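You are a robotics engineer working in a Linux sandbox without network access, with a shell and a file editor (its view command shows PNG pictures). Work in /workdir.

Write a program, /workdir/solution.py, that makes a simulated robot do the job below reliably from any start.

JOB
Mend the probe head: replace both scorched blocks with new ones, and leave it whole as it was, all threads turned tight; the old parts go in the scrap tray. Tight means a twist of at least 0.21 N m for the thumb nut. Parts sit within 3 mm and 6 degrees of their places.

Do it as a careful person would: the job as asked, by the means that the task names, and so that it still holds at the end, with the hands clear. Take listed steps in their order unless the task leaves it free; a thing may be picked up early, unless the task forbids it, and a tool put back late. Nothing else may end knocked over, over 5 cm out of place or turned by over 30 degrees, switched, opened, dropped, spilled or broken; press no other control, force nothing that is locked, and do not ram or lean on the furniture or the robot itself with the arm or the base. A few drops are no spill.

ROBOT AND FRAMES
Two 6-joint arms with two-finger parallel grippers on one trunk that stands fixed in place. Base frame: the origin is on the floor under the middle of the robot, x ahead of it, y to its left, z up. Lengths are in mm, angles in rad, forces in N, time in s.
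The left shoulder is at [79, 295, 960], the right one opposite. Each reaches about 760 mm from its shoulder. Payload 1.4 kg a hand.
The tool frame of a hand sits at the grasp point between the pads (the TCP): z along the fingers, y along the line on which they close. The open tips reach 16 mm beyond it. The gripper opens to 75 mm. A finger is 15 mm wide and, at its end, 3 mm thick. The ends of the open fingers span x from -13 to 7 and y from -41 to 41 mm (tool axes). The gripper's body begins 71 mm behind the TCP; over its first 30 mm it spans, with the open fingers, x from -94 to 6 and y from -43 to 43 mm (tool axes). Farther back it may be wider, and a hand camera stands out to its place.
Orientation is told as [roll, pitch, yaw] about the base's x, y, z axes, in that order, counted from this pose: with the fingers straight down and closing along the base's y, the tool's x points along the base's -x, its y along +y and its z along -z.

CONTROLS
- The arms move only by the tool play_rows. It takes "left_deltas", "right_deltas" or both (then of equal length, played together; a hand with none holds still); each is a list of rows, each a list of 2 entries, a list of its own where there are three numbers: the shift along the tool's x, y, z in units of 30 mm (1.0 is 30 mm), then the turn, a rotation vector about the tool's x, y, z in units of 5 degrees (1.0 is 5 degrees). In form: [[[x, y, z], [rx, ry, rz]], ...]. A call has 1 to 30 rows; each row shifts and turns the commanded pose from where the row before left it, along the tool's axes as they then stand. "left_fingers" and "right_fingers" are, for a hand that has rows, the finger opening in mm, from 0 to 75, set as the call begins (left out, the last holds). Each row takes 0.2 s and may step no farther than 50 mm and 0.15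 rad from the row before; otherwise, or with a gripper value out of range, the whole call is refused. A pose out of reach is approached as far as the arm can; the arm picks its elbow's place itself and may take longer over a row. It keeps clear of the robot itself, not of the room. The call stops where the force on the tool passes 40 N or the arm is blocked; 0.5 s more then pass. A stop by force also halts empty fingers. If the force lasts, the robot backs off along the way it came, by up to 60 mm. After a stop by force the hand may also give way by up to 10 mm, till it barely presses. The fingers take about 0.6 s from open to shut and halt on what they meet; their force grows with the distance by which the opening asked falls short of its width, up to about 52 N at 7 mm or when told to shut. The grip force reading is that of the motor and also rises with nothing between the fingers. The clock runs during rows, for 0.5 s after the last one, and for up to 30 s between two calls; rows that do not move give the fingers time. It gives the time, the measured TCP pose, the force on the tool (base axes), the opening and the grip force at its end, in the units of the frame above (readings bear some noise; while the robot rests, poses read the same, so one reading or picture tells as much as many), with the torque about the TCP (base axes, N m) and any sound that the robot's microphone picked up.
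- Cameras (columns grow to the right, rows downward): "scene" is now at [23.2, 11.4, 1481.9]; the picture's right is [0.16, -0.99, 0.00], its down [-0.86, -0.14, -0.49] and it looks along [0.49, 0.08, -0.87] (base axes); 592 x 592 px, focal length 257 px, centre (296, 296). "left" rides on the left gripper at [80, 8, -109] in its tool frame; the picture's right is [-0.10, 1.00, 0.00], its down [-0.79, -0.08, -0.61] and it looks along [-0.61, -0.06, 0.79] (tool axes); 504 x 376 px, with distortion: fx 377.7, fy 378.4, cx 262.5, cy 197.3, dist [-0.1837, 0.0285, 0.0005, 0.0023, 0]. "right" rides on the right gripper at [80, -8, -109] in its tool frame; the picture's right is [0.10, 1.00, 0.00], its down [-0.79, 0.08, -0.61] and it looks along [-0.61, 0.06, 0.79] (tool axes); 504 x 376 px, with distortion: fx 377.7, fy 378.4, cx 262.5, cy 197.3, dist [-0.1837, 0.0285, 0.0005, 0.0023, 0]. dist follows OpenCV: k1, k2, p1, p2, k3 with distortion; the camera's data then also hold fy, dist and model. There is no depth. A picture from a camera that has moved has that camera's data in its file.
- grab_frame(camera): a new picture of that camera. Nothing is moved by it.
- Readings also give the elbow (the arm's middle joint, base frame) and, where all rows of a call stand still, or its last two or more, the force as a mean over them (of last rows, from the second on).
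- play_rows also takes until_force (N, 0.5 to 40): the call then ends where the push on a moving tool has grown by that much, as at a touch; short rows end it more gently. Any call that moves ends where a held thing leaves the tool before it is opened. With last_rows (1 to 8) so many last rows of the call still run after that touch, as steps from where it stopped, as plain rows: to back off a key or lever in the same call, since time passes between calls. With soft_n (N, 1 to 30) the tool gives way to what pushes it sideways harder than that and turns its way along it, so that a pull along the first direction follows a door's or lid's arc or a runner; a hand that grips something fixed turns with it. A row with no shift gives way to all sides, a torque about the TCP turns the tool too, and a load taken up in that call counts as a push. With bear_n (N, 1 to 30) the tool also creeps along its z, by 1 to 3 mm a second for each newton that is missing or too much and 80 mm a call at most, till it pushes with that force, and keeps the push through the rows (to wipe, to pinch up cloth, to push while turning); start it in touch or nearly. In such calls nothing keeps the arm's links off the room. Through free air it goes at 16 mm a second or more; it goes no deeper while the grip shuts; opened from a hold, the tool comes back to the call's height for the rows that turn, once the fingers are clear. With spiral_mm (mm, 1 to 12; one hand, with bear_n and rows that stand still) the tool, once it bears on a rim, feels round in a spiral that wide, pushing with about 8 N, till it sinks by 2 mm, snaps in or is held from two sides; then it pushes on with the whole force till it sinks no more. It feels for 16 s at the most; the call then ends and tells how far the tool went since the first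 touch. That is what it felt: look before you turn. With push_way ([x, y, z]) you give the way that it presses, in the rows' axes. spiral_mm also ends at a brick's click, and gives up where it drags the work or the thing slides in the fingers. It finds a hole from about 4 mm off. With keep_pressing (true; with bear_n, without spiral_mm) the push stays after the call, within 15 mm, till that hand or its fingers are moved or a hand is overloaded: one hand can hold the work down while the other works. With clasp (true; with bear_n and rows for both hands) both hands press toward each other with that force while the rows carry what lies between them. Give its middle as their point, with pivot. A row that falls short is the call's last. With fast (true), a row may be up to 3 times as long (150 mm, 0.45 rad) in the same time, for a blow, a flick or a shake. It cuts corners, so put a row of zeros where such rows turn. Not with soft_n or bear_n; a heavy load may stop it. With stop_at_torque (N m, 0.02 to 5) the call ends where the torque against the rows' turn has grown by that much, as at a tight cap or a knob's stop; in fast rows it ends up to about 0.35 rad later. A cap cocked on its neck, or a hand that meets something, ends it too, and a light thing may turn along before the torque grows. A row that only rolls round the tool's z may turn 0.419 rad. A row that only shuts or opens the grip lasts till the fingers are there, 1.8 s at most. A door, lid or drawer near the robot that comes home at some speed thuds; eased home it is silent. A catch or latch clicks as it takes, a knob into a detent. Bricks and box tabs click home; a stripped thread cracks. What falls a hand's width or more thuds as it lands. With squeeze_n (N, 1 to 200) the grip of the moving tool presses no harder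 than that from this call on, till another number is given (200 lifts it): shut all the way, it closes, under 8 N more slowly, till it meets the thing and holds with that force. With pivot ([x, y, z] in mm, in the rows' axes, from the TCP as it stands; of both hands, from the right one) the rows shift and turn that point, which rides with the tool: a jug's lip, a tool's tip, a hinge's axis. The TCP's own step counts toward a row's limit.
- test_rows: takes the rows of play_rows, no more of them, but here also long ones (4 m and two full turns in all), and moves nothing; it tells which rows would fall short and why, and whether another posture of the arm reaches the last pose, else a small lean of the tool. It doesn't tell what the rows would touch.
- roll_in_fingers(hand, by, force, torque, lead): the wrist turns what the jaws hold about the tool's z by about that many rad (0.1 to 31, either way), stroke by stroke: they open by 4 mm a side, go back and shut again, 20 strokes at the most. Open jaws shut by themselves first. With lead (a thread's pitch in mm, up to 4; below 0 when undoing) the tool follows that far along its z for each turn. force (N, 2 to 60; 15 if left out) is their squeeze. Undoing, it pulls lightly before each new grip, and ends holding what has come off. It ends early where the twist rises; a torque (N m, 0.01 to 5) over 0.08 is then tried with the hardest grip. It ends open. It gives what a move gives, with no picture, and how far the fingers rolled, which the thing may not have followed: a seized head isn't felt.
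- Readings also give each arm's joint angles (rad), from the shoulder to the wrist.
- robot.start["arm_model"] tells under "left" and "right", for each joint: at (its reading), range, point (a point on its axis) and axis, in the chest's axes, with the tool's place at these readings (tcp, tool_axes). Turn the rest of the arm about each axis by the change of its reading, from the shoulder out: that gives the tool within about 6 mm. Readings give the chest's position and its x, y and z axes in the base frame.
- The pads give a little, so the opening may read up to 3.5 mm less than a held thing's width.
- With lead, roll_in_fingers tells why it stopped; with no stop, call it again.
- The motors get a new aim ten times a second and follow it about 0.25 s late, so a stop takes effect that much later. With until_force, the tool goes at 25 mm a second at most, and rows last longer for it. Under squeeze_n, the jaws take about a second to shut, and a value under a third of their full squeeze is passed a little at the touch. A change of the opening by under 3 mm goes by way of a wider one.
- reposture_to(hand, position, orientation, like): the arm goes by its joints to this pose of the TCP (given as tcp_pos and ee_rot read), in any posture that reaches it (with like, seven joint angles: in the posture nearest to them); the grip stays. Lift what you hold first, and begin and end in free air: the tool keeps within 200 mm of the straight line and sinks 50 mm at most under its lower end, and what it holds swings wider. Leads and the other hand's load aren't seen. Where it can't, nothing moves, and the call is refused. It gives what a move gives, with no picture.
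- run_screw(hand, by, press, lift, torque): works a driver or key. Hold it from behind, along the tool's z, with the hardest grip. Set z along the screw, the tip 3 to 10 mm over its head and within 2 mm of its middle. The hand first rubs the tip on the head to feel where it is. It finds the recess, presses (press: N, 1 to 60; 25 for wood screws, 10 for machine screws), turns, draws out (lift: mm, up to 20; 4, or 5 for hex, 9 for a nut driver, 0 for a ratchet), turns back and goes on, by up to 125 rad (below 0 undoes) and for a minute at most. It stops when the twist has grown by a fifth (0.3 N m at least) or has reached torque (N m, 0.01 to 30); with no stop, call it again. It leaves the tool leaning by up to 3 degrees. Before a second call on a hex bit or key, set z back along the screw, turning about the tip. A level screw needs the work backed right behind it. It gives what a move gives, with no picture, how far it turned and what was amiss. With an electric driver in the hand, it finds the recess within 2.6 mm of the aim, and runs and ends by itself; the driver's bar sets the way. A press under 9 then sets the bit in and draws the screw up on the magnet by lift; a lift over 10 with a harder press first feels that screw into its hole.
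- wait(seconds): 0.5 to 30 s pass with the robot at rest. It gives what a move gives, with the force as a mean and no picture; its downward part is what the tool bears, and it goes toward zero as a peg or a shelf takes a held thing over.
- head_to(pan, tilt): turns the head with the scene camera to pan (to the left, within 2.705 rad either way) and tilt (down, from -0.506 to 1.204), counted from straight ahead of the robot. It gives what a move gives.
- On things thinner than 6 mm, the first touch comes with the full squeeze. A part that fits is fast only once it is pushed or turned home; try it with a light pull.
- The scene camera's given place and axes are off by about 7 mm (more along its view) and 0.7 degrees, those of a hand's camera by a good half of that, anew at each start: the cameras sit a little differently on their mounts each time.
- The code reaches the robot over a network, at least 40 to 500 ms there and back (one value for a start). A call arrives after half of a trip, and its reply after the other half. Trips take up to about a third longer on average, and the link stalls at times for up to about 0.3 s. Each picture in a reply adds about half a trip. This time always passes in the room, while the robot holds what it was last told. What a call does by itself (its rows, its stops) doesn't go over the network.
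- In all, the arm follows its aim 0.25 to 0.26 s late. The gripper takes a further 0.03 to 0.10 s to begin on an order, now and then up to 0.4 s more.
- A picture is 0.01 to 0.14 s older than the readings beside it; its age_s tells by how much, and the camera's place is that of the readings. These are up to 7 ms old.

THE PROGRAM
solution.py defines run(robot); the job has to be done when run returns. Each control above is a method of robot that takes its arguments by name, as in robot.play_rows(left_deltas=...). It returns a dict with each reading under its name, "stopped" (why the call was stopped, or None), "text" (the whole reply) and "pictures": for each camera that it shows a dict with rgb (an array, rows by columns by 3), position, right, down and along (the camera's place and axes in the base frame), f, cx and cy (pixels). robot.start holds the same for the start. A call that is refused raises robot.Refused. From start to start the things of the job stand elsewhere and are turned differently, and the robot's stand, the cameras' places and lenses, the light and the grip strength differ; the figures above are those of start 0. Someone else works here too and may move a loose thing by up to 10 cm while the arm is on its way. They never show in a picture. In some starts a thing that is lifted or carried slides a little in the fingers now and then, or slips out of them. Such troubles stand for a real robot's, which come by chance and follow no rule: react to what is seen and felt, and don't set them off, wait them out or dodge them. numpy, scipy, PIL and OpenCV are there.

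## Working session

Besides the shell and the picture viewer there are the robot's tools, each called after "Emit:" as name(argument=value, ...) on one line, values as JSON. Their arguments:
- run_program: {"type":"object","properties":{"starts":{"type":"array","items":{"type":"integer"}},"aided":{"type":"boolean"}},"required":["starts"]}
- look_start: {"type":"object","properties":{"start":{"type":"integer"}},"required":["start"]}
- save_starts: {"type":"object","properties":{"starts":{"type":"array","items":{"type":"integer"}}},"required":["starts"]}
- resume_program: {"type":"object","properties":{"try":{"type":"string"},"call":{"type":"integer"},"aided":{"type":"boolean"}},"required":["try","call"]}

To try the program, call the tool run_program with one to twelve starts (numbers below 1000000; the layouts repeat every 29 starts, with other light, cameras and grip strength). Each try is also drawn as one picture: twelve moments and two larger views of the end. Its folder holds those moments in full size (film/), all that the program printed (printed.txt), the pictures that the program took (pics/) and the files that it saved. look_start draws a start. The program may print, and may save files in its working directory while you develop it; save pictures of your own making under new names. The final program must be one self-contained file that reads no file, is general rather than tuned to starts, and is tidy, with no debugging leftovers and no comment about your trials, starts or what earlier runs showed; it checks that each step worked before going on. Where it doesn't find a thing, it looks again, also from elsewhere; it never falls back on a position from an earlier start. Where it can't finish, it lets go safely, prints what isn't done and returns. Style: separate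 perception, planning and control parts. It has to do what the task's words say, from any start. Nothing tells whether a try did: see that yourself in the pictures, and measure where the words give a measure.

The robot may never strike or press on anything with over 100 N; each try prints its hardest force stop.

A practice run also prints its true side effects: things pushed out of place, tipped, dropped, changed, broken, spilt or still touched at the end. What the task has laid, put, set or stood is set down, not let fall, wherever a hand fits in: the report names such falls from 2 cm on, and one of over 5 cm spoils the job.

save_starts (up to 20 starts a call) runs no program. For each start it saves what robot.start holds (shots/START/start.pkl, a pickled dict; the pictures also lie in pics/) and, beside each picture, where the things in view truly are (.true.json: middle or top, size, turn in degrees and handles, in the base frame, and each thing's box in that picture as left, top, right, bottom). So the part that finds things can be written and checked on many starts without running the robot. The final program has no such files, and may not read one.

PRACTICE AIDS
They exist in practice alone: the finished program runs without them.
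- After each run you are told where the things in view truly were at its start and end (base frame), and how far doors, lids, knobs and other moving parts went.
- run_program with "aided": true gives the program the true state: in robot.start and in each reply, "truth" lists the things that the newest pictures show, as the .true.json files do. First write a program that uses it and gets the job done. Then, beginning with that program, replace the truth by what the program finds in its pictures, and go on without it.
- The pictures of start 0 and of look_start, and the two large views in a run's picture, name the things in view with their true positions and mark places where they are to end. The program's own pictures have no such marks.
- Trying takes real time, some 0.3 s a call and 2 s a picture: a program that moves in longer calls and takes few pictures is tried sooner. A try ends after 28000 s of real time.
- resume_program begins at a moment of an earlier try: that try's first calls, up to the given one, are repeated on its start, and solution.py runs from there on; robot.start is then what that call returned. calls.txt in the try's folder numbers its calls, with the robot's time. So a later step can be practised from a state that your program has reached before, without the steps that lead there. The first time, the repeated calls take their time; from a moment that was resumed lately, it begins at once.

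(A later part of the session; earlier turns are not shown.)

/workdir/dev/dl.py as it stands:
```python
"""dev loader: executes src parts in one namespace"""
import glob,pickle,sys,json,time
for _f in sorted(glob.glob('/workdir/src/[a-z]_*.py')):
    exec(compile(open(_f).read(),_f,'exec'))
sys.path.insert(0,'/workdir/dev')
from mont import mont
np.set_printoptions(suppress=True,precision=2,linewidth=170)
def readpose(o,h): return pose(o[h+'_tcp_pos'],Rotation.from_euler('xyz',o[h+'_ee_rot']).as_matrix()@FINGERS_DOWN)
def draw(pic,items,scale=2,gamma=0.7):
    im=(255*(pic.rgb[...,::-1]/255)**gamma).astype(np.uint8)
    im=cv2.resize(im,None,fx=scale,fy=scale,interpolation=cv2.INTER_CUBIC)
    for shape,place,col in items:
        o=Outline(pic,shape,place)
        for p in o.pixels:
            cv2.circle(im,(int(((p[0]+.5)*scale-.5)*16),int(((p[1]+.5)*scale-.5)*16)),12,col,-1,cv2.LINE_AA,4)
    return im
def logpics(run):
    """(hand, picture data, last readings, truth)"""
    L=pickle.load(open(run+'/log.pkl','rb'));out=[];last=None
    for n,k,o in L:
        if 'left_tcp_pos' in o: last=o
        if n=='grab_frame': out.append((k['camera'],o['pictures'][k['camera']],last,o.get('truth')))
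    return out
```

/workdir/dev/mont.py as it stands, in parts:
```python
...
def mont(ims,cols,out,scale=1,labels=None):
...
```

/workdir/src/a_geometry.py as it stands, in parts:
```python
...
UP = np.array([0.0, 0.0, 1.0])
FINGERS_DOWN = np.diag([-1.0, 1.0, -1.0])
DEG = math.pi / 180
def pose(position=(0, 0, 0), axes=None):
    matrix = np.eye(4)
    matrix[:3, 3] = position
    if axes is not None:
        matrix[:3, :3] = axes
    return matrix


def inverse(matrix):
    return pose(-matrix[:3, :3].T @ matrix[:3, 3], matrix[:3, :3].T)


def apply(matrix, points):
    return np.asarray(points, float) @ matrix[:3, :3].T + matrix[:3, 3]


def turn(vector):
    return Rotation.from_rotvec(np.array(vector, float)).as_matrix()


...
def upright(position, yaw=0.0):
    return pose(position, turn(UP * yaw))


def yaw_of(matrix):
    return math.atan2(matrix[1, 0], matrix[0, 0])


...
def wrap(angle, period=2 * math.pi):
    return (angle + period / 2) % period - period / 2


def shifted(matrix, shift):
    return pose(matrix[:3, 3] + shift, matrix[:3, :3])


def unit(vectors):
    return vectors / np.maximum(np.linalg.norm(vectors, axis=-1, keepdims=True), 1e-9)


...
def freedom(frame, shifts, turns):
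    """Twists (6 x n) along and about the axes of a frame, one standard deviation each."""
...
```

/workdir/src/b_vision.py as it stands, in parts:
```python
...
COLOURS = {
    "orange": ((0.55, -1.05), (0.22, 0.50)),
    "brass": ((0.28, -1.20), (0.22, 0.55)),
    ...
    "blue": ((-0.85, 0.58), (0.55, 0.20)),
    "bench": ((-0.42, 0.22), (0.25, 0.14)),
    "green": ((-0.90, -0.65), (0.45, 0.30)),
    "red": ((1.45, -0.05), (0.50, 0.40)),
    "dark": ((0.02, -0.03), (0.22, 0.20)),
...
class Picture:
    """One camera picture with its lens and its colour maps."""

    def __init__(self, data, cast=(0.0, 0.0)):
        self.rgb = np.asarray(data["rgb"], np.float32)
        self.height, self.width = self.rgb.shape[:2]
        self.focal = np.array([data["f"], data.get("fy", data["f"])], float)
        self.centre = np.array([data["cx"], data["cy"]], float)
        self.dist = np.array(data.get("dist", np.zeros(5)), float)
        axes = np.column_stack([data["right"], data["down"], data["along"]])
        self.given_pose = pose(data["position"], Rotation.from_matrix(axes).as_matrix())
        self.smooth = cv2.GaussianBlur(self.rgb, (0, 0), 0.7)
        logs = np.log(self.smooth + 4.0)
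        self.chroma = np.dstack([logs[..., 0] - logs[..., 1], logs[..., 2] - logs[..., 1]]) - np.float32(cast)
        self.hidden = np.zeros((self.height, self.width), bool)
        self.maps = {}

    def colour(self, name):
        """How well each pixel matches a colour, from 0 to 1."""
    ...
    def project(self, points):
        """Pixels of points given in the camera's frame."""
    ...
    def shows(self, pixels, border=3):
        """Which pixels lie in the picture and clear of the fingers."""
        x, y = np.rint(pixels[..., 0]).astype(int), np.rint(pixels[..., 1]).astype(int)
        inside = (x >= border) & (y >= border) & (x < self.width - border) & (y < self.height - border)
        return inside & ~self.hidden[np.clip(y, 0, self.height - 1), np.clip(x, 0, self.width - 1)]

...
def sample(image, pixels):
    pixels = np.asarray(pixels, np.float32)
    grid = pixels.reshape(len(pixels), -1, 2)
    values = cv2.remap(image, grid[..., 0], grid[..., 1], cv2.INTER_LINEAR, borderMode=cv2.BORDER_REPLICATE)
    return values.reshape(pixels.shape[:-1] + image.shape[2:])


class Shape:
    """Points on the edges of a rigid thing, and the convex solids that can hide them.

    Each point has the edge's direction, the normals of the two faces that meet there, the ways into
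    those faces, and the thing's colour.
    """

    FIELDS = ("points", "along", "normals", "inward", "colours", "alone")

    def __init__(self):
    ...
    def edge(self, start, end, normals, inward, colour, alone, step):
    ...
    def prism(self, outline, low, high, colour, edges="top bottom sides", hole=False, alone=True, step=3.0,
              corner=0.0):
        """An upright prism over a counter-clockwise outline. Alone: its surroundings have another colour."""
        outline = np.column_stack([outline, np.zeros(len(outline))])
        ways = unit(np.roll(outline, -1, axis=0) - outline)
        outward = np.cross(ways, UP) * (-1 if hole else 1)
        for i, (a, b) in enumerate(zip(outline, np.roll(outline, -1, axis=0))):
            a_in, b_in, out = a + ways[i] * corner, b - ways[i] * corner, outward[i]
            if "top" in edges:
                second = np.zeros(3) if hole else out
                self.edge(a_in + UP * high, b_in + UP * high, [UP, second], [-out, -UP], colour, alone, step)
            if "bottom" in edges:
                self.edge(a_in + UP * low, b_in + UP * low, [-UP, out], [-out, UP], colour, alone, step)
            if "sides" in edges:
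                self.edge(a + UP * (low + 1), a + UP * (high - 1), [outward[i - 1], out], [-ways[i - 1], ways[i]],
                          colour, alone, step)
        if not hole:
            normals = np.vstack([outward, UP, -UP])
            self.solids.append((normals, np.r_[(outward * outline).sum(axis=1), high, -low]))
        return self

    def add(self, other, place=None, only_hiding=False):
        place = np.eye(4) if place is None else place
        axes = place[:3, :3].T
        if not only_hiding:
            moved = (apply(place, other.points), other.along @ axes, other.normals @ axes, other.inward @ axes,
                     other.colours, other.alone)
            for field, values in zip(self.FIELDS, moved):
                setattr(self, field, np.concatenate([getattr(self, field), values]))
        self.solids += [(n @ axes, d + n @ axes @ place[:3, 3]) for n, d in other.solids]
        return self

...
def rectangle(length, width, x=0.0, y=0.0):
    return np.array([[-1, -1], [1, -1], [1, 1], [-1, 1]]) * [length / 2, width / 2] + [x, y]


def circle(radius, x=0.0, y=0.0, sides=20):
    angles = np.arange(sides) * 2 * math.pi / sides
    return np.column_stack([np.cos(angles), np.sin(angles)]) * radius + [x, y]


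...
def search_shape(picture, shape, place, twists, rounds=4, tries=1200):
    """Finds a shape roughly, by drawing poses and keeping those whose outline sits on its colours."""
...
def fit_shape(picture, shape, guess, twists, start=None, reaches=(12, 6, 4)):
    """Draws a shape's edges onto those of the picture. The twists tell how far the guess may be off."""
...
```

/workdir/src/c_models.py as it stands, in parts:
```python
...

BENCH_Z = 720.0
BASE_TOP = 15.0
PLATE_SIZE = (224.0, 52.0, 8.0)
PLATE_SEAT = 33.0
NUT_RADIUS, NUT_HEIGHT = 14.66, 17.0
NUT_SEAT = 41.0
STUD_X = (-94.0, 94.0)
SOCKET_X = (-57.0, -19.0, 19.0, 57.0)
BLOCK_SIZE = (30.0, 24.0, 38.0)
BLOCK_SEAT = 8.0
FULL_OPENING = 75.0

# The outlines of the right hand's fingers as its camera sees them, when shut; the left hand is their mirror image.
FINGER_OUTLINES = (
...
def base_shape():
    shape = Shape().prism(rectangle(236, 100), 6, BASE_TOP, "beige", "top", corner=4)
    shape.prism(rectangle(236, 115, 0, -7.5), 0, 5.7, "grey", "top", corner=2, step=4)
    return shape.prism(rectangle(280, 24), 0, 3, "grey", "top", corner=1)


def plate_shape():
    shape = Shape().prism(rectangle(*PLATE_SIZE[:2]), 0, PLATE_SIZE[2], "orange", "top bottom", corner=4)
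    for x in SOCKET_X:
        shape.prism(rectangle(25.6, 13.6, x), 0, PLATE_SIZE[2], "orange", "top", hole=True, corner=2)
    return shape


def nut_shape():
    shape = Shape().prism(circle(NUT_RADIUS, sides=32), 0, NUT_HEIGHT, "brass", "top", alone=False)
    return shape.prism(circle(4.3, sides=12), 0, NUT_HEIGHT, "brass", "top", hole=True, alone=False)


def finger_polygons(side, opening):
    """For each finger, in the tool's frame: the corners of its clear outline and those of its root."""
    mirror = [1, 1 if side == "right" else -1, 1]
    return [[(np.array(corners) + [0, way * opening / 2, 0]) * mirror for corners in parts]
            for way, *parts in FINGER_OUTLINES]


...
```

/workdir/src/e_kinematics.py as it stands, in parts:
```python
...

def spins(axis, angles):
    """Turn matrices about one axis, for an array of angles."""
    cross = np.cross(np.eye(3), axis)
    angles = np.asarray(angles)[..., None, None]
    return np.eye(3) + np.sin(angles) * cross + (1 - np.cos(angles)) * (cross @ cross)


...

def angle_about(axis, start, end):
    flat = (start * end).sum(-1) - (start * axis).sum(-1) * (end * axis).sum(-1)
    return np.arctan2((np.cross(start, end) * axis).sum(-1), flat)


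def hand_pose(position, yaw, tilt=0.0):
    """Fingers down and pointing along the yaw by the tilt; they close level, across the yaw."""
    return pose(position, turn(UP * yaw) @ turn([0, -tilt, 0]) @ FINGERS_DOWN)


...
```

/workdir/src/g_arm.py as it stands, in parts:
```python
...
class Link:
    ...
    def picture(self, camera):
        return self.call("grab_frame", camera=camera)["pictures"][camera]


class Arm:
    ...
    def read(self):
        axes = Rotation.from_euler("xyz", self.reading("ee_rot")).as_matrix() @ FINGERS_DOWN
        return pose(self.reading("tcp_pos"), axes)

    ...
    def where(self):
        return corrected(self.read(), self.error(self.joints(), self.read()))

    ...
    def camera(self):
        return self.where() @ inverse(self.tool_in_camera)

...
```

```bash
cd /workdir; python - <<'EOF'
s=open('src/b_vision.py').read()
s=s.replace('''    "orange": ((0.55, -1.05), (0.22, 0.50)),''','''    "orange": ((0.52, -1.05), (0.22, 0.50)),''')
s=s.replace('''    "bench": ((-0.42, 0.22), (0.25, 0.14)),
    "green": ((-0.90, -0.65), (0.45, 0.30)),
    "red": ((1.45, -0.05), (0.50, 0.40)),''','''    "bench": ((-0.42, 0.22), (0.22, 0.13)),
    "green": ((-0.95, -0.60), (0.45, 0.27)),
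    "red": ((1.30, -0.08), (0.50, 0.35)),''')
s=s.replace('def __init__(self, data, cast=(0.0, 0.0)):','def __init__(self, data):').replace(' - np.float32(cast)','')
s=s.replace('''    def add(self, other, place=None, only_hiding=False):''','''    def box(self, length, width, low, high, x=0.0, y=0.0):
        """A solid with no edges to look for."""
        return self.prism(rectangle(length, width, x, y), low, high, None, "")

    def add(self, other, place=None, only_hiding=False):''')
s=s.replace('"top" in edges','"top" in edges').replace('''    """Points on the edges of a rigid thing, and the convex solids that can hide them.''','''    """Points on the edges of a rigid thing, and the convex solids that it is made of.''')
open('src/b_vision.py','w').write(s)

s=open('src/c_models.py').read()
a=s.index('BENCH_Z = 720.0');b=s.index('# The outlines of the right')
s=s[:a]+'''BENCH_Z = 720.0
BASE_TOP = 15.0
PLATE_SIZE, PLATE_SEAT = (224.0, 52.0, 8.0), 33.0
NUT_RADIUS, NUT_HEIGHT, NUT_SEAT = 14.66, 17.0, 41.0
STUD_X, STUD_TOP = (-94.0, 94.0), 51.0
PITCH, THREAD_TOP = 1.25, 49.3
SOCKET_X = (-57.0, -19.0, 19.0, 57.0)
BLOCK_BODY, BLOCK_FOOT, BLOCK_HEIGHT, BLOCK_SEAT = (30.0, 24.0, 16.0), (22.0, 14.0, 7.5), 38.0, 8.0
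TRAY_SIZES, TRAY_FLOOR, TRAY_WALL = {"red": (110.0, 150.0, 30.0), "green": (100.0, 150.0, 16.0)}, 4.0, 5.0
LEAFLET_WIDTH, LEAFLET_FRONT, LEAFLET_TOP, LEAFLET_BACK = 420.0, (-96.0, 0.0), (38.0, 265.0), (96.0, 0.0)
FULL_OPENING = 75.0

'''+s[b:]
a=s.index('def nut_shape');b=s.index('def finger_polygons')
s=s[:a]+'''def stud_shape():
    shape = Shape().prism(circle(4.0, sides=8), PLATE_SEAT, STUD_TOP, None, "")
    return shape.prism(circle(8.0, sides=8), BASE_TOP, PLATE_SEAT, None, "")


def socket_shape():
    return Shape().prism(rectangle(22.8, 14.8), BLOCK_SEAT, BASE_TOP, "beige", "top", hole=True, alone=False, corner=1)


def nut_shape():
    shape = Shape().prism(circle(NUT_RADIUS, sides=24), 0, NUT_HEIGHT, "brass", "top bottom", alone=False)
    return shape.prism(circle(4.3, sides=12), 0, NUT_HEIGHT, "brass", "top", hole=True, alone=False)


def block_shape(colour):
    low, high = BLOCK_FOOT[2], BLOCK_FOOT[2] + BLOCK_BODY[2]
    shape = Shape().prism(rectangle(*BLOCK_BODY[:2]), low, high, colour, corner=1.5, step=2)
    return shape.box(*BLOCK_FOOT[:2], 0, low).box(21, 9, high, BLOCK_HEIGHT)


def tray_shape(colour):
    length, width, height = TRAY_SIZES[colour]
    shape = Shape().prism(rectangle(length, width), 0, height, colour, "top bottom", corner=8, step=5)
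    shape.solids = []
    for way in (-1, 1):
        shape.box(length, TRAY_WALL, 0, height, y=way * (width - TRAY_WALL) / 2)
        shape.box(TRAY_WALL, width, 0, height, x=way * (length - TRAY_WALL) / 2)
    return shape.box(length, width, 0, TRAY_FLOOR)


def leaflet_shape():
    """The standing leaflet: the edges of its face, and a solid round the face and its prop."""
    low, high, back = (np.r_[0, corner] for corner in (LEAFLET_FRONT, LEAFLET_TOP, LEAFLET_BACK))
    half, rise = np.array([LEAFLET_WIDTH / 2, 0, 0]), unit(high - low)
    face, rear = np.cross([1, 0, 0], rise), np.cross([1, 0, 0], unit(back - high))
    shape = Shape()
    corners = [low - half, low + half, high + half, high - half]
    for start, end in zip(corners, corners[1:] + corners[:1]):
        shape.edge(start, end, [face, np.zeros(3)], [np.cross(face, unit(end - start)), UP], "grey", False, 12)
    normals = np.array([face, rear, UP, [1, 0, 0], [-1, 0, 0], [0, -1, 0]])
    shape.solids = [(normals, np.array([face @ low + 0.2, rear @ back, high[2], half[0], half[0], -low[1]]))]
    return shape


'''+s[b:]
open('src/c_models.py','w').write(s)
EOF
cat > src/d_finding.py <<'EOF'
# =============================================================================
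# Perception, part 3: finding things in a picture whose camera pose is known
# =============================================================================


class View:
    """A picture and the pose of its camera in the base frame."""

    def __init__(self, picture, camera):
        self.picture, self.camera = picture, camera

    def pixels(self, points):
        """Where points appear, and whether the picture shows them."""
        local = apply(inverse(self.camera), points)
        pixels = self.picture.project(local)
        return pixels, self.picture.shows(pixels) & (local[..., 2] > 25)

    def on_level(self, pixels, height):
        """The points at this height above the bench that the pixels show."""
        rays = self.picture.rays(pixels) @ self.camera[:3, :3].T
        return self.camera[:3, 3] + rays * ((BENCH_Z + height - self.camera[2, 3]) / np.minimum(rays[:, 2:], -0.05))

    def match(self, colour, points):
        """How well the picture matches a colour at the points; not a number where it doesn't show them."""
        pixels, shown = self.pixels(np.reshape(points, (-1, 3)))
        values = np.concatenate([sample(self.picture.colour(colour), pixels[first:first + 30000])
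                                 for first in range(0, len(pixels), 30000)])
        return np.where(shown, values, np.nan).reshape(np.shape(points)[:-1])

    def share(self, colour, points):
        """The share of the shown points that have the colour, and the share of the points that are shown."""
        values = self.match(colour, points)
        shown = np.isfinite(values)
        return (values[shown] > 0.4).sum() / max(1, shown.sum()), shown.mean()

    def patches(self, colour, height):
        """The patches of a colour, each with its smallest rectangle at that height: pose, length and width."""
        mask = ((self.picture.colour(colour) > 0.5) & ~self.picture.hidden).astype(np.uint8)
        contours = cv2.findContours(mask, cv2.RETR_EXTERNAL, cv2.CHAIN_APPROX_NONE)[0]
        found = []
        for contour in sorted(contours, key=cv2.contourArea, reverse=True)[:25]:
            if len(contour) < 8:
                continue
            points = self.on_level(contour[:, 0], height)
            middle, sides, angle = cv2.minAreaRect(points[:, :2].astype(np.float32))
            yaw = angle * DEG + (0 if sides[0] > sides[1] else math.pi / 2)
            found.append(Patch(upright([*middle, BENCH_Z], yaw), max(sides), min(sides), contour))
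        return found

    def fit(self, shape, guess, shifts, turns, search=True):
        """Fits a shape near a guess; shifts and turns tell how far off that may be, in the base's axes."""
        to_camera = inverse(self.camera)
        twists = freedom(to_camera @ pose(guess[:3, 3]), shifts, turns)
        return self.fit_within(shape, guess, twists, search)

    def fit_within(self, shape, guess, twists, search=True):
        local = inverse(self.camera) @ guess
        best = fit_shape(self.picture, shape, local, twists)
        if search:
            rough = search_shape(self.picture, shape, local, twists)
            best = max(best, fit_shape(self.picture, shape, local, twists, rough), key=lambda fit: fit.support)
        best.place = self.camera @ best.place
        return best


class Patch:
    def __init__(self, place, length, width, contour):
        self.place, self.length, self.width, self.contour = place, length, width, contour


def ring(length, width, height=0.0, step=10.0):
    """Points round a rectangle."""
    corners = rectangle(length, width)
    sides = [np.linspace(a, b, max(2, round(np.linalg.norm(b - a) / step)), endpoint=False)
             for a, b in zip(corners, np.roll(corners, -1, axis=0))]
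    return np.column_stack([np.vstack(sides), np.full(sum(map(len, sides)), height)])


def find_head(view):
    """The head's pose from its guard plate, or None. Its label faces the robot."""
    shape = base_shape().add(plate_shape(), pose(UP * PLATE_SEAT))
    best, best_score = None, 0.3
    for patch in view.patches("orange", PLATE_SEAT + 6):
        if not (170 < patch.length < 270 and 35 < patch.width < 85):
            continue
        guess = patch.place
        if guess[:3, 1] @ guess[:3, 3] < 0:
            guess = guess @ upright([0, 0, 0], math.pi)
        fit = view.fit(shape, guess, (5, 5, 0), (0, 0, 1.5 * DEG))
        score = min(fit.support + 0.2, view.share("bench", apply(fit.place, ring(300, 170)))[0])
        if score > best_score:
            best, best_score = fit.place, score
    return best


def find_tray(view, colour, near):
    """The best fit of a tray within reach of a point, or None. Part of the tray may be hidden."""
    shape, (length, width, height) = tray_shape(colour), TRAY_SIZES[colour]
    inside = np.vstack([ring(length - 16, width - 16, height / 2), ring(length - 50, width - 50, height / 2)])
    best, best_score = None, 0.55
    for patch in view.patches(colour, height * 0.8):
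        if not (70 < patch.length < 200 and 45 < patch.width < 140):
            continue
        if np.linalg.norm(patch.place[:2, 3] - near[:2]) > 450:
            continue
        for yaw, (long, wide) in ((math.pi / 2, (width, length)), (0.0, (length, width))):
            slack = np.maximum([long - patch.length, wide - patch.width], 0) / 2
            for ways in {(a * (slack[0] > 5), b * (slack[1] > 5)) for a in (-1, 1) for b in (-1, 1)}:
                guess = patch.place @ upright([*(slack * ways), 0], yaw)
                fit = view.fit(shape, guess, (5, 5, 1), (0, 0, 4 * DEG))
                fit.support = 0.7 * fit.support + 0.3 * view.share(colour, apply(fit.place, inside))[0]
                if fit.support > best_score and fit.count > 25:
                    best, best_score = fit, fit.support
    return best


def find_leaflet(view, head):
    """The pose of the leaflet behind the head, or None: pale inside, with the bench along its lower edges."""
    shape = leaflet_shape()
    low = shape.points[:, 2] < 130
    points, inward = shape.points[low][::2], shape.inward[low, 0][::2]
    x, y, yaw = (grid.ravel() for grid in np.meshgrid(np.arange(-360, 361, 12), np.arange(130, 420, 9),
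                                                      np.arange(-40, 41, 3) * DEG))
    places = head @ planar(np.column_stack([x, y, 0 * x]), yaw)
    scores = np.zeros(len(places))
    for way in (1, -1):
        probes = rotate(places[:, None, :3, :3], points + way * 9 * inward) + places[:, None, :3, 3]
        scores -= way * np.nan_to_num(view.match("bench", probes), nan=0.5).mean(axis=1)
    fits = [view.fit(shape, places[index], (8, 8, 4), (0.7 * DEG, 0.7 * DEG, 2 * DEG), search=False)
            for index in np.argsort(-scores)[:12]]
    best = max(fits, key=lambda fit: fit.support)
    return upright([*best.place[:2, 3], BENCH_Z], yaw_of(best.place)) if best.support > 0.45 else None


class BenchMap:
    """Where the bench was seen to be bare."""

    CELL = 4.0

    def __init__(self):
        self.corner = np.array([100.0, -800.0])
        x, y = np.meshgrid(np.arange(200), np.arange(400), indexing="ij")
        self.cells = np.dstack([x * self.CELL + self.corner[0], y * self.CELL + self.corner[1], 0 * x + BENCH_Z])
        self.bare = np.zeros(x.shape, bool)
        self.distance = np.zeros(x.shape, np.float32)

    def add(self, view):
        self.set(self.bare | (np.nan_to_num(view.match("bench", self.cells)) > 0.3))

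    def block(self, point, radius):
        self.set(self.bare & (np.linalg.norm(self.cells[..., :2] - point[:2], axis=-1) > radius))

    def set(self, bare):
        self.bare = bare
        smooth = cv2.medianBlur(np.pad(bare, 1).astype(np.uint8), 3)
        self.distance = cv2.distanceTransform(smooth, cv2.DIST_L2, 5)[1:-1, 1:-1] * self.CELL

    def room(self, points):
        """How far each point is from anything that isn't bare bench."""
        index = np.rint((np.asarray(points)[..., :2] - self.corner) / self.CELL).astype(int)
        index = np.clip(index, 0, np.array(self.bare.shape) - 1)
        return self.distance[index[..., 0], index[..., 1]]
EOF
python - <<'EOF'
s=open('/workdir/src/a_geometry.py').read()
s=s.replace('''def inverse(matrix):
    return pose(-matrix[:3, :3].T @ matrix[:3, 3], matrix[:3, :3].T)
''','''def poses(positions, axes):
    """An array of poses from arrays of positions and of axes."""
    positions, axes = np.asarray(positions, float), np.asarray(axes, float)
    matrices = np.tile(np.eye(4), np.broadcast_shapes(positions.shape[:-1], axes.shape[:-2]) + (1, 1))
    matrices[..., :3, 3], matrices[..., :3, :3] = positions, axes
    return matrices


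def rotate(axes, vectors):
    return (axes @ np.asarray(vectors, float)[..., None])[..., 0]


def spins(axis, angles):
    """Turn matrices about one axis, for an array of angles."""
    cross = np.cross(np.eye(3), axis)
    angles = np.asarray(angles)[..., None, None]
    return np.eye(3) + np.sin(angles) * cross + (1 - np.cos(angles)) * (cross @ cross)


def planar(positions, yaws):
    return poses(positions, spins(UP, yaws))


def inverse(matrices):
    axes = np.swapaxes(matrices[..., :3, :3], -1, -2)
    return poses(-rotate(axes, matrices[..., :3, 3]), axes)
''')
s=s.replace('''def shifted(matrix, shift):
    return pose(matrix[:3, 3] + shift, matrix[:3, :3])''','''def shifted(matrices, shift):
    return poses(matrices[..., :3, 3] + shift, matrices[..., :3, :3])''')
open('/workdir/src/a_geometry.py','w').write(s)
s=open('/workdir/src/e_kinematics.py').read()
a=s.index('def spins');b=s.index('def angle_about')
s=s[:a]+s[b:]
s=s.replace('''    return pose(position, turn(UP * yaw) @ turn([0, -tilt, 0]) @ FINGERS_DOWN)''','''    return poses(position, spins(UP, yaw) @ spins([0, -1, 0], tilt) @ FINGERS_DOWN)''')
open('/workdir/src/e_kinematics.py','w').write(s)
EOF
cat > dev/t14.py <<'EOF'
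from ba import *
ims=[]
for s in (0,1,2,3,4,5,6,7,8,10,16,23):
    h,d,last,tr=logpics(f'/workdir/runs/012_start{s}')[1]
    T={}
    for x in json.load(open(f'/workdir/shots/{s}/pics/000_scene.true.json'))['things']+tr:
        if 'centre' in x: T[x['name']]=x
    pic=Picture(d);V=View(pic,pic.given_pose);t0=time.time()
    F=find_head(V);t1=time.time();red=find_tray(V,'red',F[:3,3]);green=find_tray(V,'green',F[:3,3]);t2=time.time();lf=find_leaflet(V,F);t3=time.time()
    def e(P,n,per):
        if P is None: return None
        if n not in T: return '?'
        return np.r_[P[:2,3]-T[n]['centre'][:2],wrap(yaw_of(P)-T[n]['yaw']*DEG,per)/DEG].round(1)
    print(s,e(F,'guard plate',6.283),'red',red and (round(red.support,2),e(red.place,'scrap tray',math.pi)),'green',green and (round(green.support,2),e(green.place,'green spares tray',math.pi)),'leaf',e(lf,'leaflet',6.283),np.round([t1-t0,t2-t1,t3-t2],1))
    C=inverse(V.camera)
    items=[(base_shape().add(plate_shape(),pose(UP*33)),C@F,(0,255,255))]+[(tray_shape(c),C@f.place,(255,0,255)) for c,f in(('red',red),('green',green)) if f]+([(leaflet_shape(),C@lf,(0,0,255))] if lf is not None else [])
    ims.append(draw(pic,items,2)[260:860,300:940])
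mont(ims,4,'/workdir/v/a.png',.75)
EOF
cd dev; python t14.py
```

```text
0 [10.9 -8.4  0.2] red (np.float64(0.82), array([ 9.9, -8.1, -0.9])) green (np.float64(0.77), array([ 14.7, -10.9,   0.4])) leaf ? [0.3 0.6 1.1]
1 [-8.1 -2.5 -0.2] red (np.float64(0.6), array([-9.1, -3.7, -1.3])) green (np.float64(0.67), array([-10.7,  -0.6,   0.4])) leaf [-13.3  -2.5   0.9] [0.2 0.6 1. ]
2 [ 1.1  9.1 -0.1] red (np.float64(0.71), array([ 0.8,  8.5, -0.6])) green (np.float64(0.7), array([-1. , 11.4,  0.8])) leaf ? [0.2 0.4 0.9]
3 [5.4 4.4 0.1] red None green (np.float64(0.7), array([ 4.9,  7. , -0.4])) leaf [5.  4.2 0.5] [0.3 0.7 1.1]
4 [ 9.  -2.2 -0. ] red (np.float64(0.79), array([ 9.5,  0.2, -0.4])) green (np.float64(0.65), array([ 9.4, -2.5, -0. ])) leaf [ 1.1 -1.5  0.6] [0.3 0.6 1. ]
5 [ -1.2 -19.   -0.2] red None green (np.float64(0.72), '?') leaf [-11.5 -20.7  -0.2] [0.3 0.6 0.9]
6 [1.1 0.7 0.4] red (np.float64(0.83), array([ 3.4,  2.2, -1.2])) green (np.float64(0.6), '?') leaf [-2.9  0.5  1.2] [0.2 0.5 1.1]
7 [-5.8 -0.3  0.2] red (np.float64(0.75), array([-7.3,  2.5,  1. ])) green (np.float64(0.71), array([-4.3, -0.2,  1.3])) leaf [-18.9   2.9   0.4] [0.2 0.5 0.9]
8 [ 1.6 -5.6  0.4] red (np.float64(0.82), array([-0.6, -4.5,  0. ])) green (np.float64(0.83), array([ 5.8, -5.6,  1.3])) leaf [-5.7 -5.1  1.4] [0.3 0.5 0.8]
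10 [2.8 7.4 1.1] red (np.float64(0.74), array([-0.8,  5.7,  1. ])) green (np.float64(0.7), '?') leaf ? [0.3 0.7 1.1]
16 [ 6.5 11.8 -0.1] red (np.float64(0.75), array([10.3,  8.9, -0.6])) green (np.float64(0.71), array([ 0.7, 15.5, -0.2])) leaf [12.4 11.3  0.4] [0.3 0.6 1. ]
23 [5.  9.1 0.2] red (np.float64(0.72), array([ 2.2,  5.4, -0.1])) green None leaf [ 3.9 12.1  1.4] [0.3 0.6 1. ]
```

View /workdir/v/a.png

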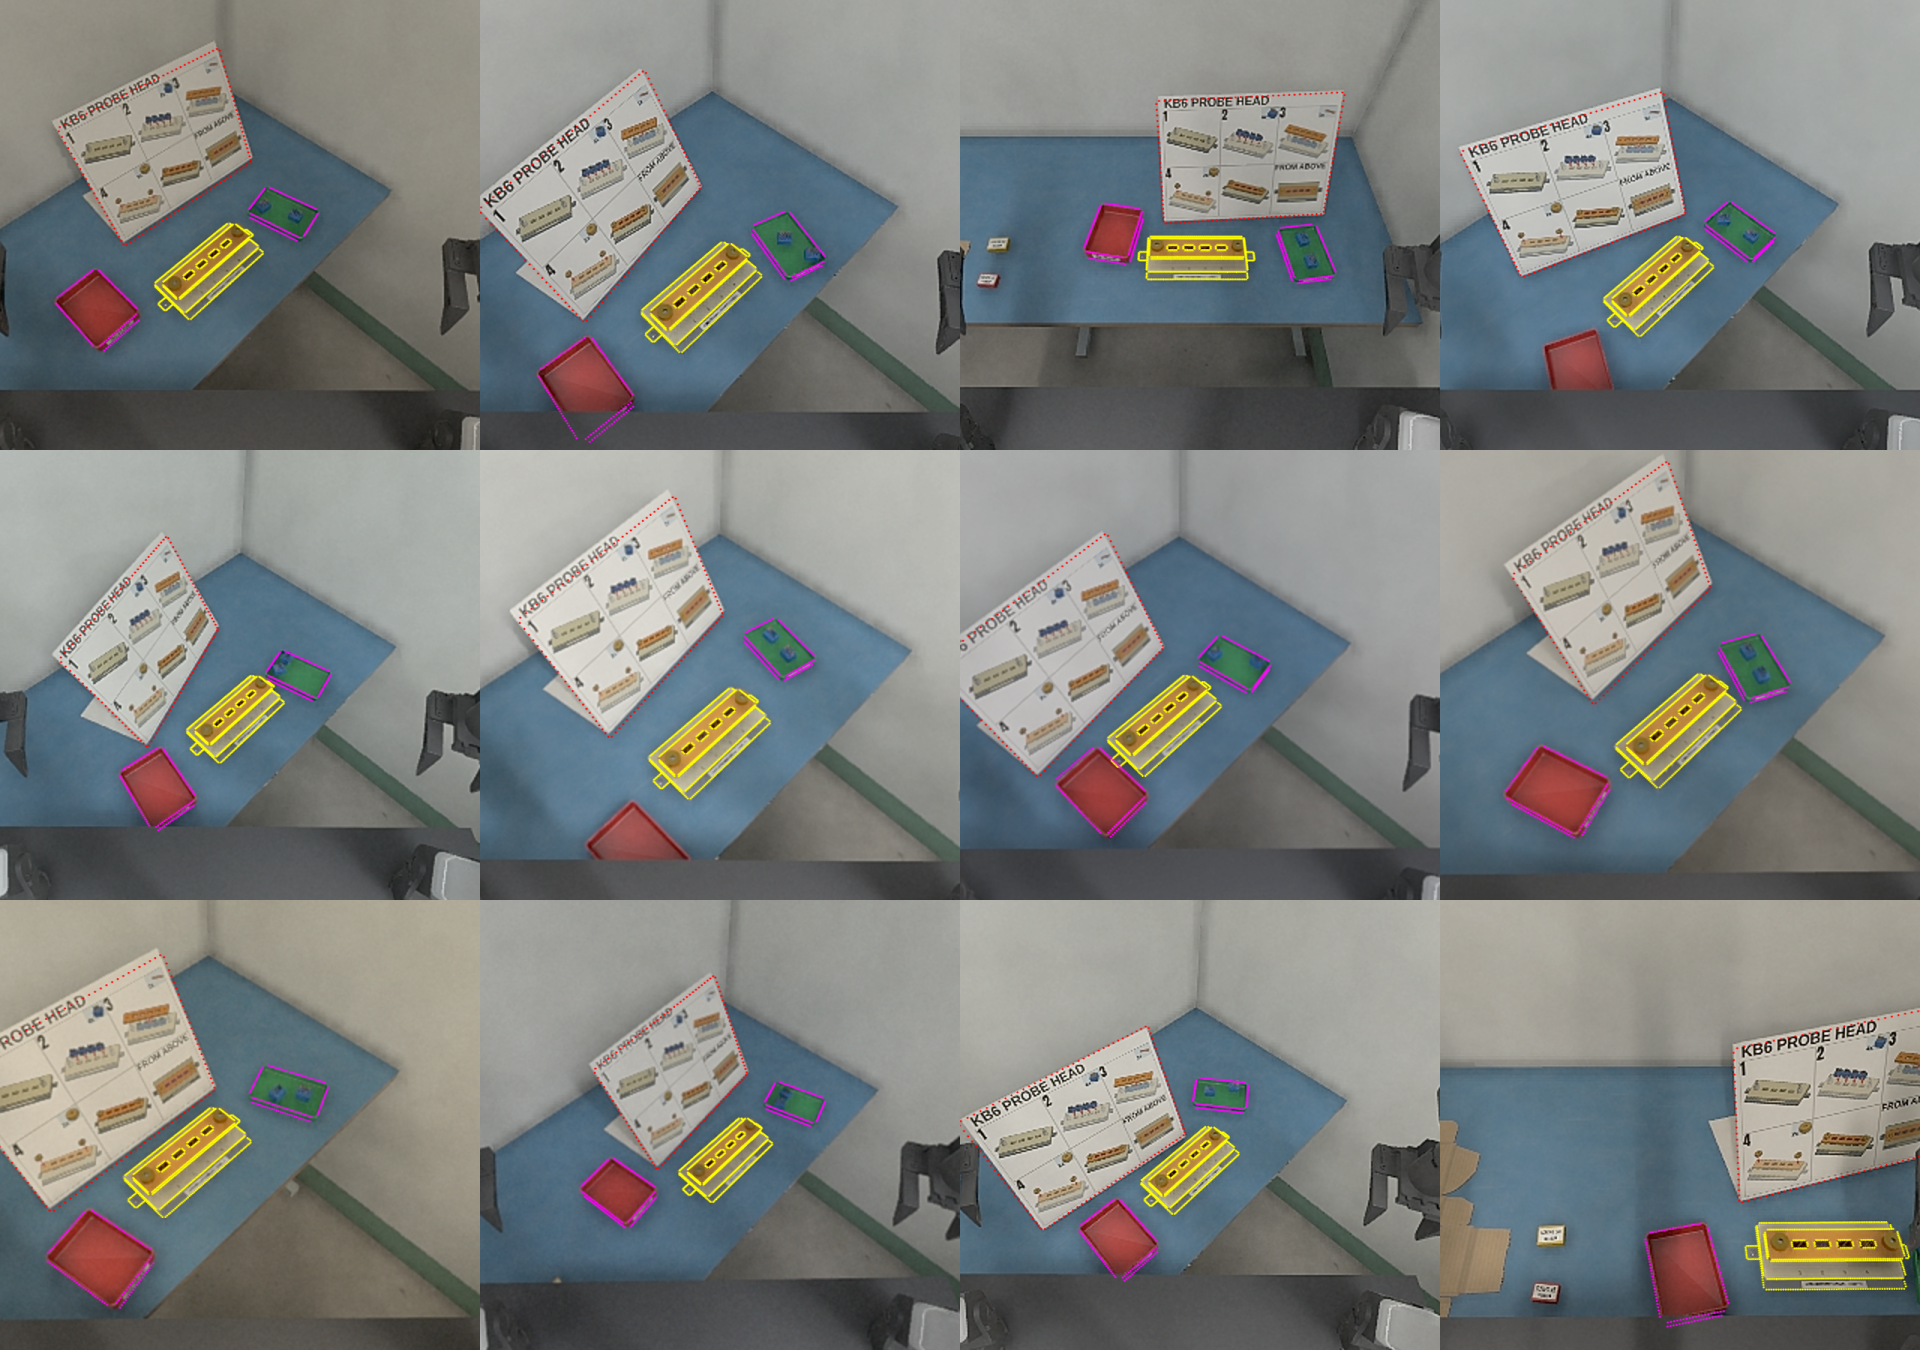

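```bash
cd /workdir; ls -la src dev; wc -l src/*.py; cat src/a_geometry.py
```

```text
dev:
total 100
drwxr-xr-x 3 agent agent 4096 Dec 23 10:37 .
drwxr-xr-x 9 agent agent 4096 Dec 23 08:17 ..
drwxr-xr-x 2 agent agent 4096 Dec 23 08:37 __pycache__
-rw-r--r-- 1 agent agent 2457 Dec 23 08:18 ba.py
-rw-r--r-- 1 agent agent 1124 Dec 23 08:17 dl.py
-rw-r--r-- 1 agent agent  625 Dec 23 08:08 layouts.py
-rw-r--r-- 1 agent agent  506 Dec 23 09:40 lg.py
-rw-r--r-- 1 agent agent  802 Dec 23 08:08 mont.py
-rw-r--r-- 1 agent agent  513 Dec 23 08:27 rec.py
-rw-r--r-- 1 agent agent  995 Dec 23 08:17 t1.py
-rw-r--r-- 1 agent agent  673 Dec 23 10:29 t10.py
-rw-r--r-- 1 agent agent  674 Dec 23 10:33 t11.py
-rw-r--r-- 1 agent agent 1323 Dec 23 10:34 t12.py
-rw-r--r-- 1 agent agent  843 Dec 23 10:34 t13.py
-rw-r--r-- 1 agent agent 1248 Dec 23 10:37 t14.py
-rw-r--r-- 1 agent agent  207 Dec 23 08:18 t2.py
-rw-r--r-- 1 agent agent 1457 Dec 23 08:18 t3.py
-rw-r--r-- 1 agent agent 1306 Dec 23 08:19 t4.py
-rw-r--r-- 1 agent agent 3575 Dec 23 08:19 t5.py
-rw-r--r-- 1 agent agent 1468 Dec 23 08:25 t6.py
-rw-r--r-- 1 agent agent 1786 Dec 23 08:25 t7.py
-rw-r--r-- 1 agent agent 1450 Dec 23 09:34 t8.py
-rw-r--r-- 1 agent agent  827 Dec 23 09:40 t9.py
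-rw-r--r-- 1 agent agent 2038 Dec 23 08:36 x1.py
-rw-r--r-- 1 agent agent 3502 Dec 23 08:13 xlib.py

src:
total 60
drwxr-xr-x 2 agent agent  4096 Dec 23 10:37 .
drwxr-xr-x 9 agent agent  4096 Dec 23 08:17 ..
-rw-r--r-- 1 agent agent  2975 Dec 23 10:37 a_geometry.py
-rw-r--r-- 1 agent agent 15193 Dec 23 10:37 b_vision.py
-rw-r--r-- 1 agent agent  6044 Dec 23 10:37 c_models.py
-rw-r--r-- 1 agent agent  8182 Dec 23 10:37 d_finding.py
-rw-r--r-- 1 agent agent  6918 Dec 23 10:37 e_kinematics.py
-rw-r--r-- 1 agent agent  6629 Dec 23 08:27 g_arm.py
  103 src/a_geometry.py
  286 src/b_vision.py
  126 src/c_models.py
  162 src/d_finding.py
  126 src/e_kinematics.py
  142 src/g_arm.py
  945 total
import math

import cv2
import numpy as np
from scipy.spatial.transform import Rotation

# =============================================================================
# Geometry. Lengths are in mm, poses are 4 x 4 matrices.
# =============================================================================

UP = np.array([0.0, 0.0, 1.0])
FINGERS_DOWN = np.diag([-1.0, 1.0, -1.0])
DEG = math.pi / 180


def pose(position=(0, 0, 0), axes=None):
    matrix = np.eye(4)
    matrix[:3, 3] = position
    if axes is not None:
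        matrix[:3, :3] = axes
    return matrix


def poses(positions, axes):
    """An array of poses from arrays of positions and of axes."""
    positions, axes = np.asarray(positions, float), np.asarray(axes, float)
    matrices = np.tile(np.eye(4), np.broadcast_shapes(positions.shape[:-1], axes.shape[:-2]) + (1, 1))
    matrices[..., :3, 3], matrices[..., :3, :3] = positions, axes
    return matrices


def rotate(axes, vectors):
    return (axes @ np.asarray(vectors, float)[..., None])[..., 0]


def spins(axis, angles):
    """Turn matrices about one axis, for an array of angles."""
    cross = np.cross(np.eye(3), axis)
    angles = np.asarray(angles)[..., None, None]
    return np.eye(3) + np.sin(angles) * cross + (1 - np.cos(angles)) * (cross @ cross)


def planar(positions, yaws):
    return poses(positions, spins(UP, yaws))


def inverse(matrices):
    axes = np.swapaxes(matrices[..., :3, :3], -1, -2)
    return poses(-rotate(axes, matrices[..., :3, 3]), axes)


def apply(matrix, points):
    return np.asarray(points, float) @ matrix[:3, :3].T + matrix[:3, 3]


def turn(vector):
    return Rotation.from_rotvec(np.array(vector, float)).as_matrix()


def turn_vector(axes):
    return Rotation.from_matrix(axes[:3, :3]).as_rotvec()


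def upright(position, yaw=0.0):
    return pose(position, turn(UP * yaw))


def yaw_of(matrix):
    return math.atan2(matrix[1, 0], matrix[0, 0])


def lean_of(matrix):
    return math.acos(min(1.0, max(-1.0, matrix[2, 2])))


def wrap(angle, period=2 * math.pi):
    return (angle + period / 2) % period - period / 2


def shifted(matrices, shift):
    return poses(matrices[..., :3, 3] + shift, matrices[..., :3, :3])


def unit(vectors):
    return vectors / np.maximum(np.linalg.norm(vectors, axis=-1, keepdims=True), 1e-9)


def twist_pose(twist):
    """The small motion given by a shift and a turn about the origin."""
    spin = turn(twist[3:])
    return pose(turn(twist[3:] / 2) @ twist[:3], spin)


def freedom(frame, shifts, turns):
    """Twists (6 x n) along and about the axes of a frame, one standard deviation each."""
    shifts, turns = np.broadcast_to(shifts, 3), np.broadcast_to(turns, 3)
    columns = []
    for axis, shift, angle in zip(frame[:3, :3].T, shifts, turns):
        if shift:
            columns.append(np.r_[axis, 0, 0, 0] * shift)
        if angle:
            columns.append(np.r_[np.cross(frame[:3, 3], axis), axis] * angle)
    return np.array(columns).T
```

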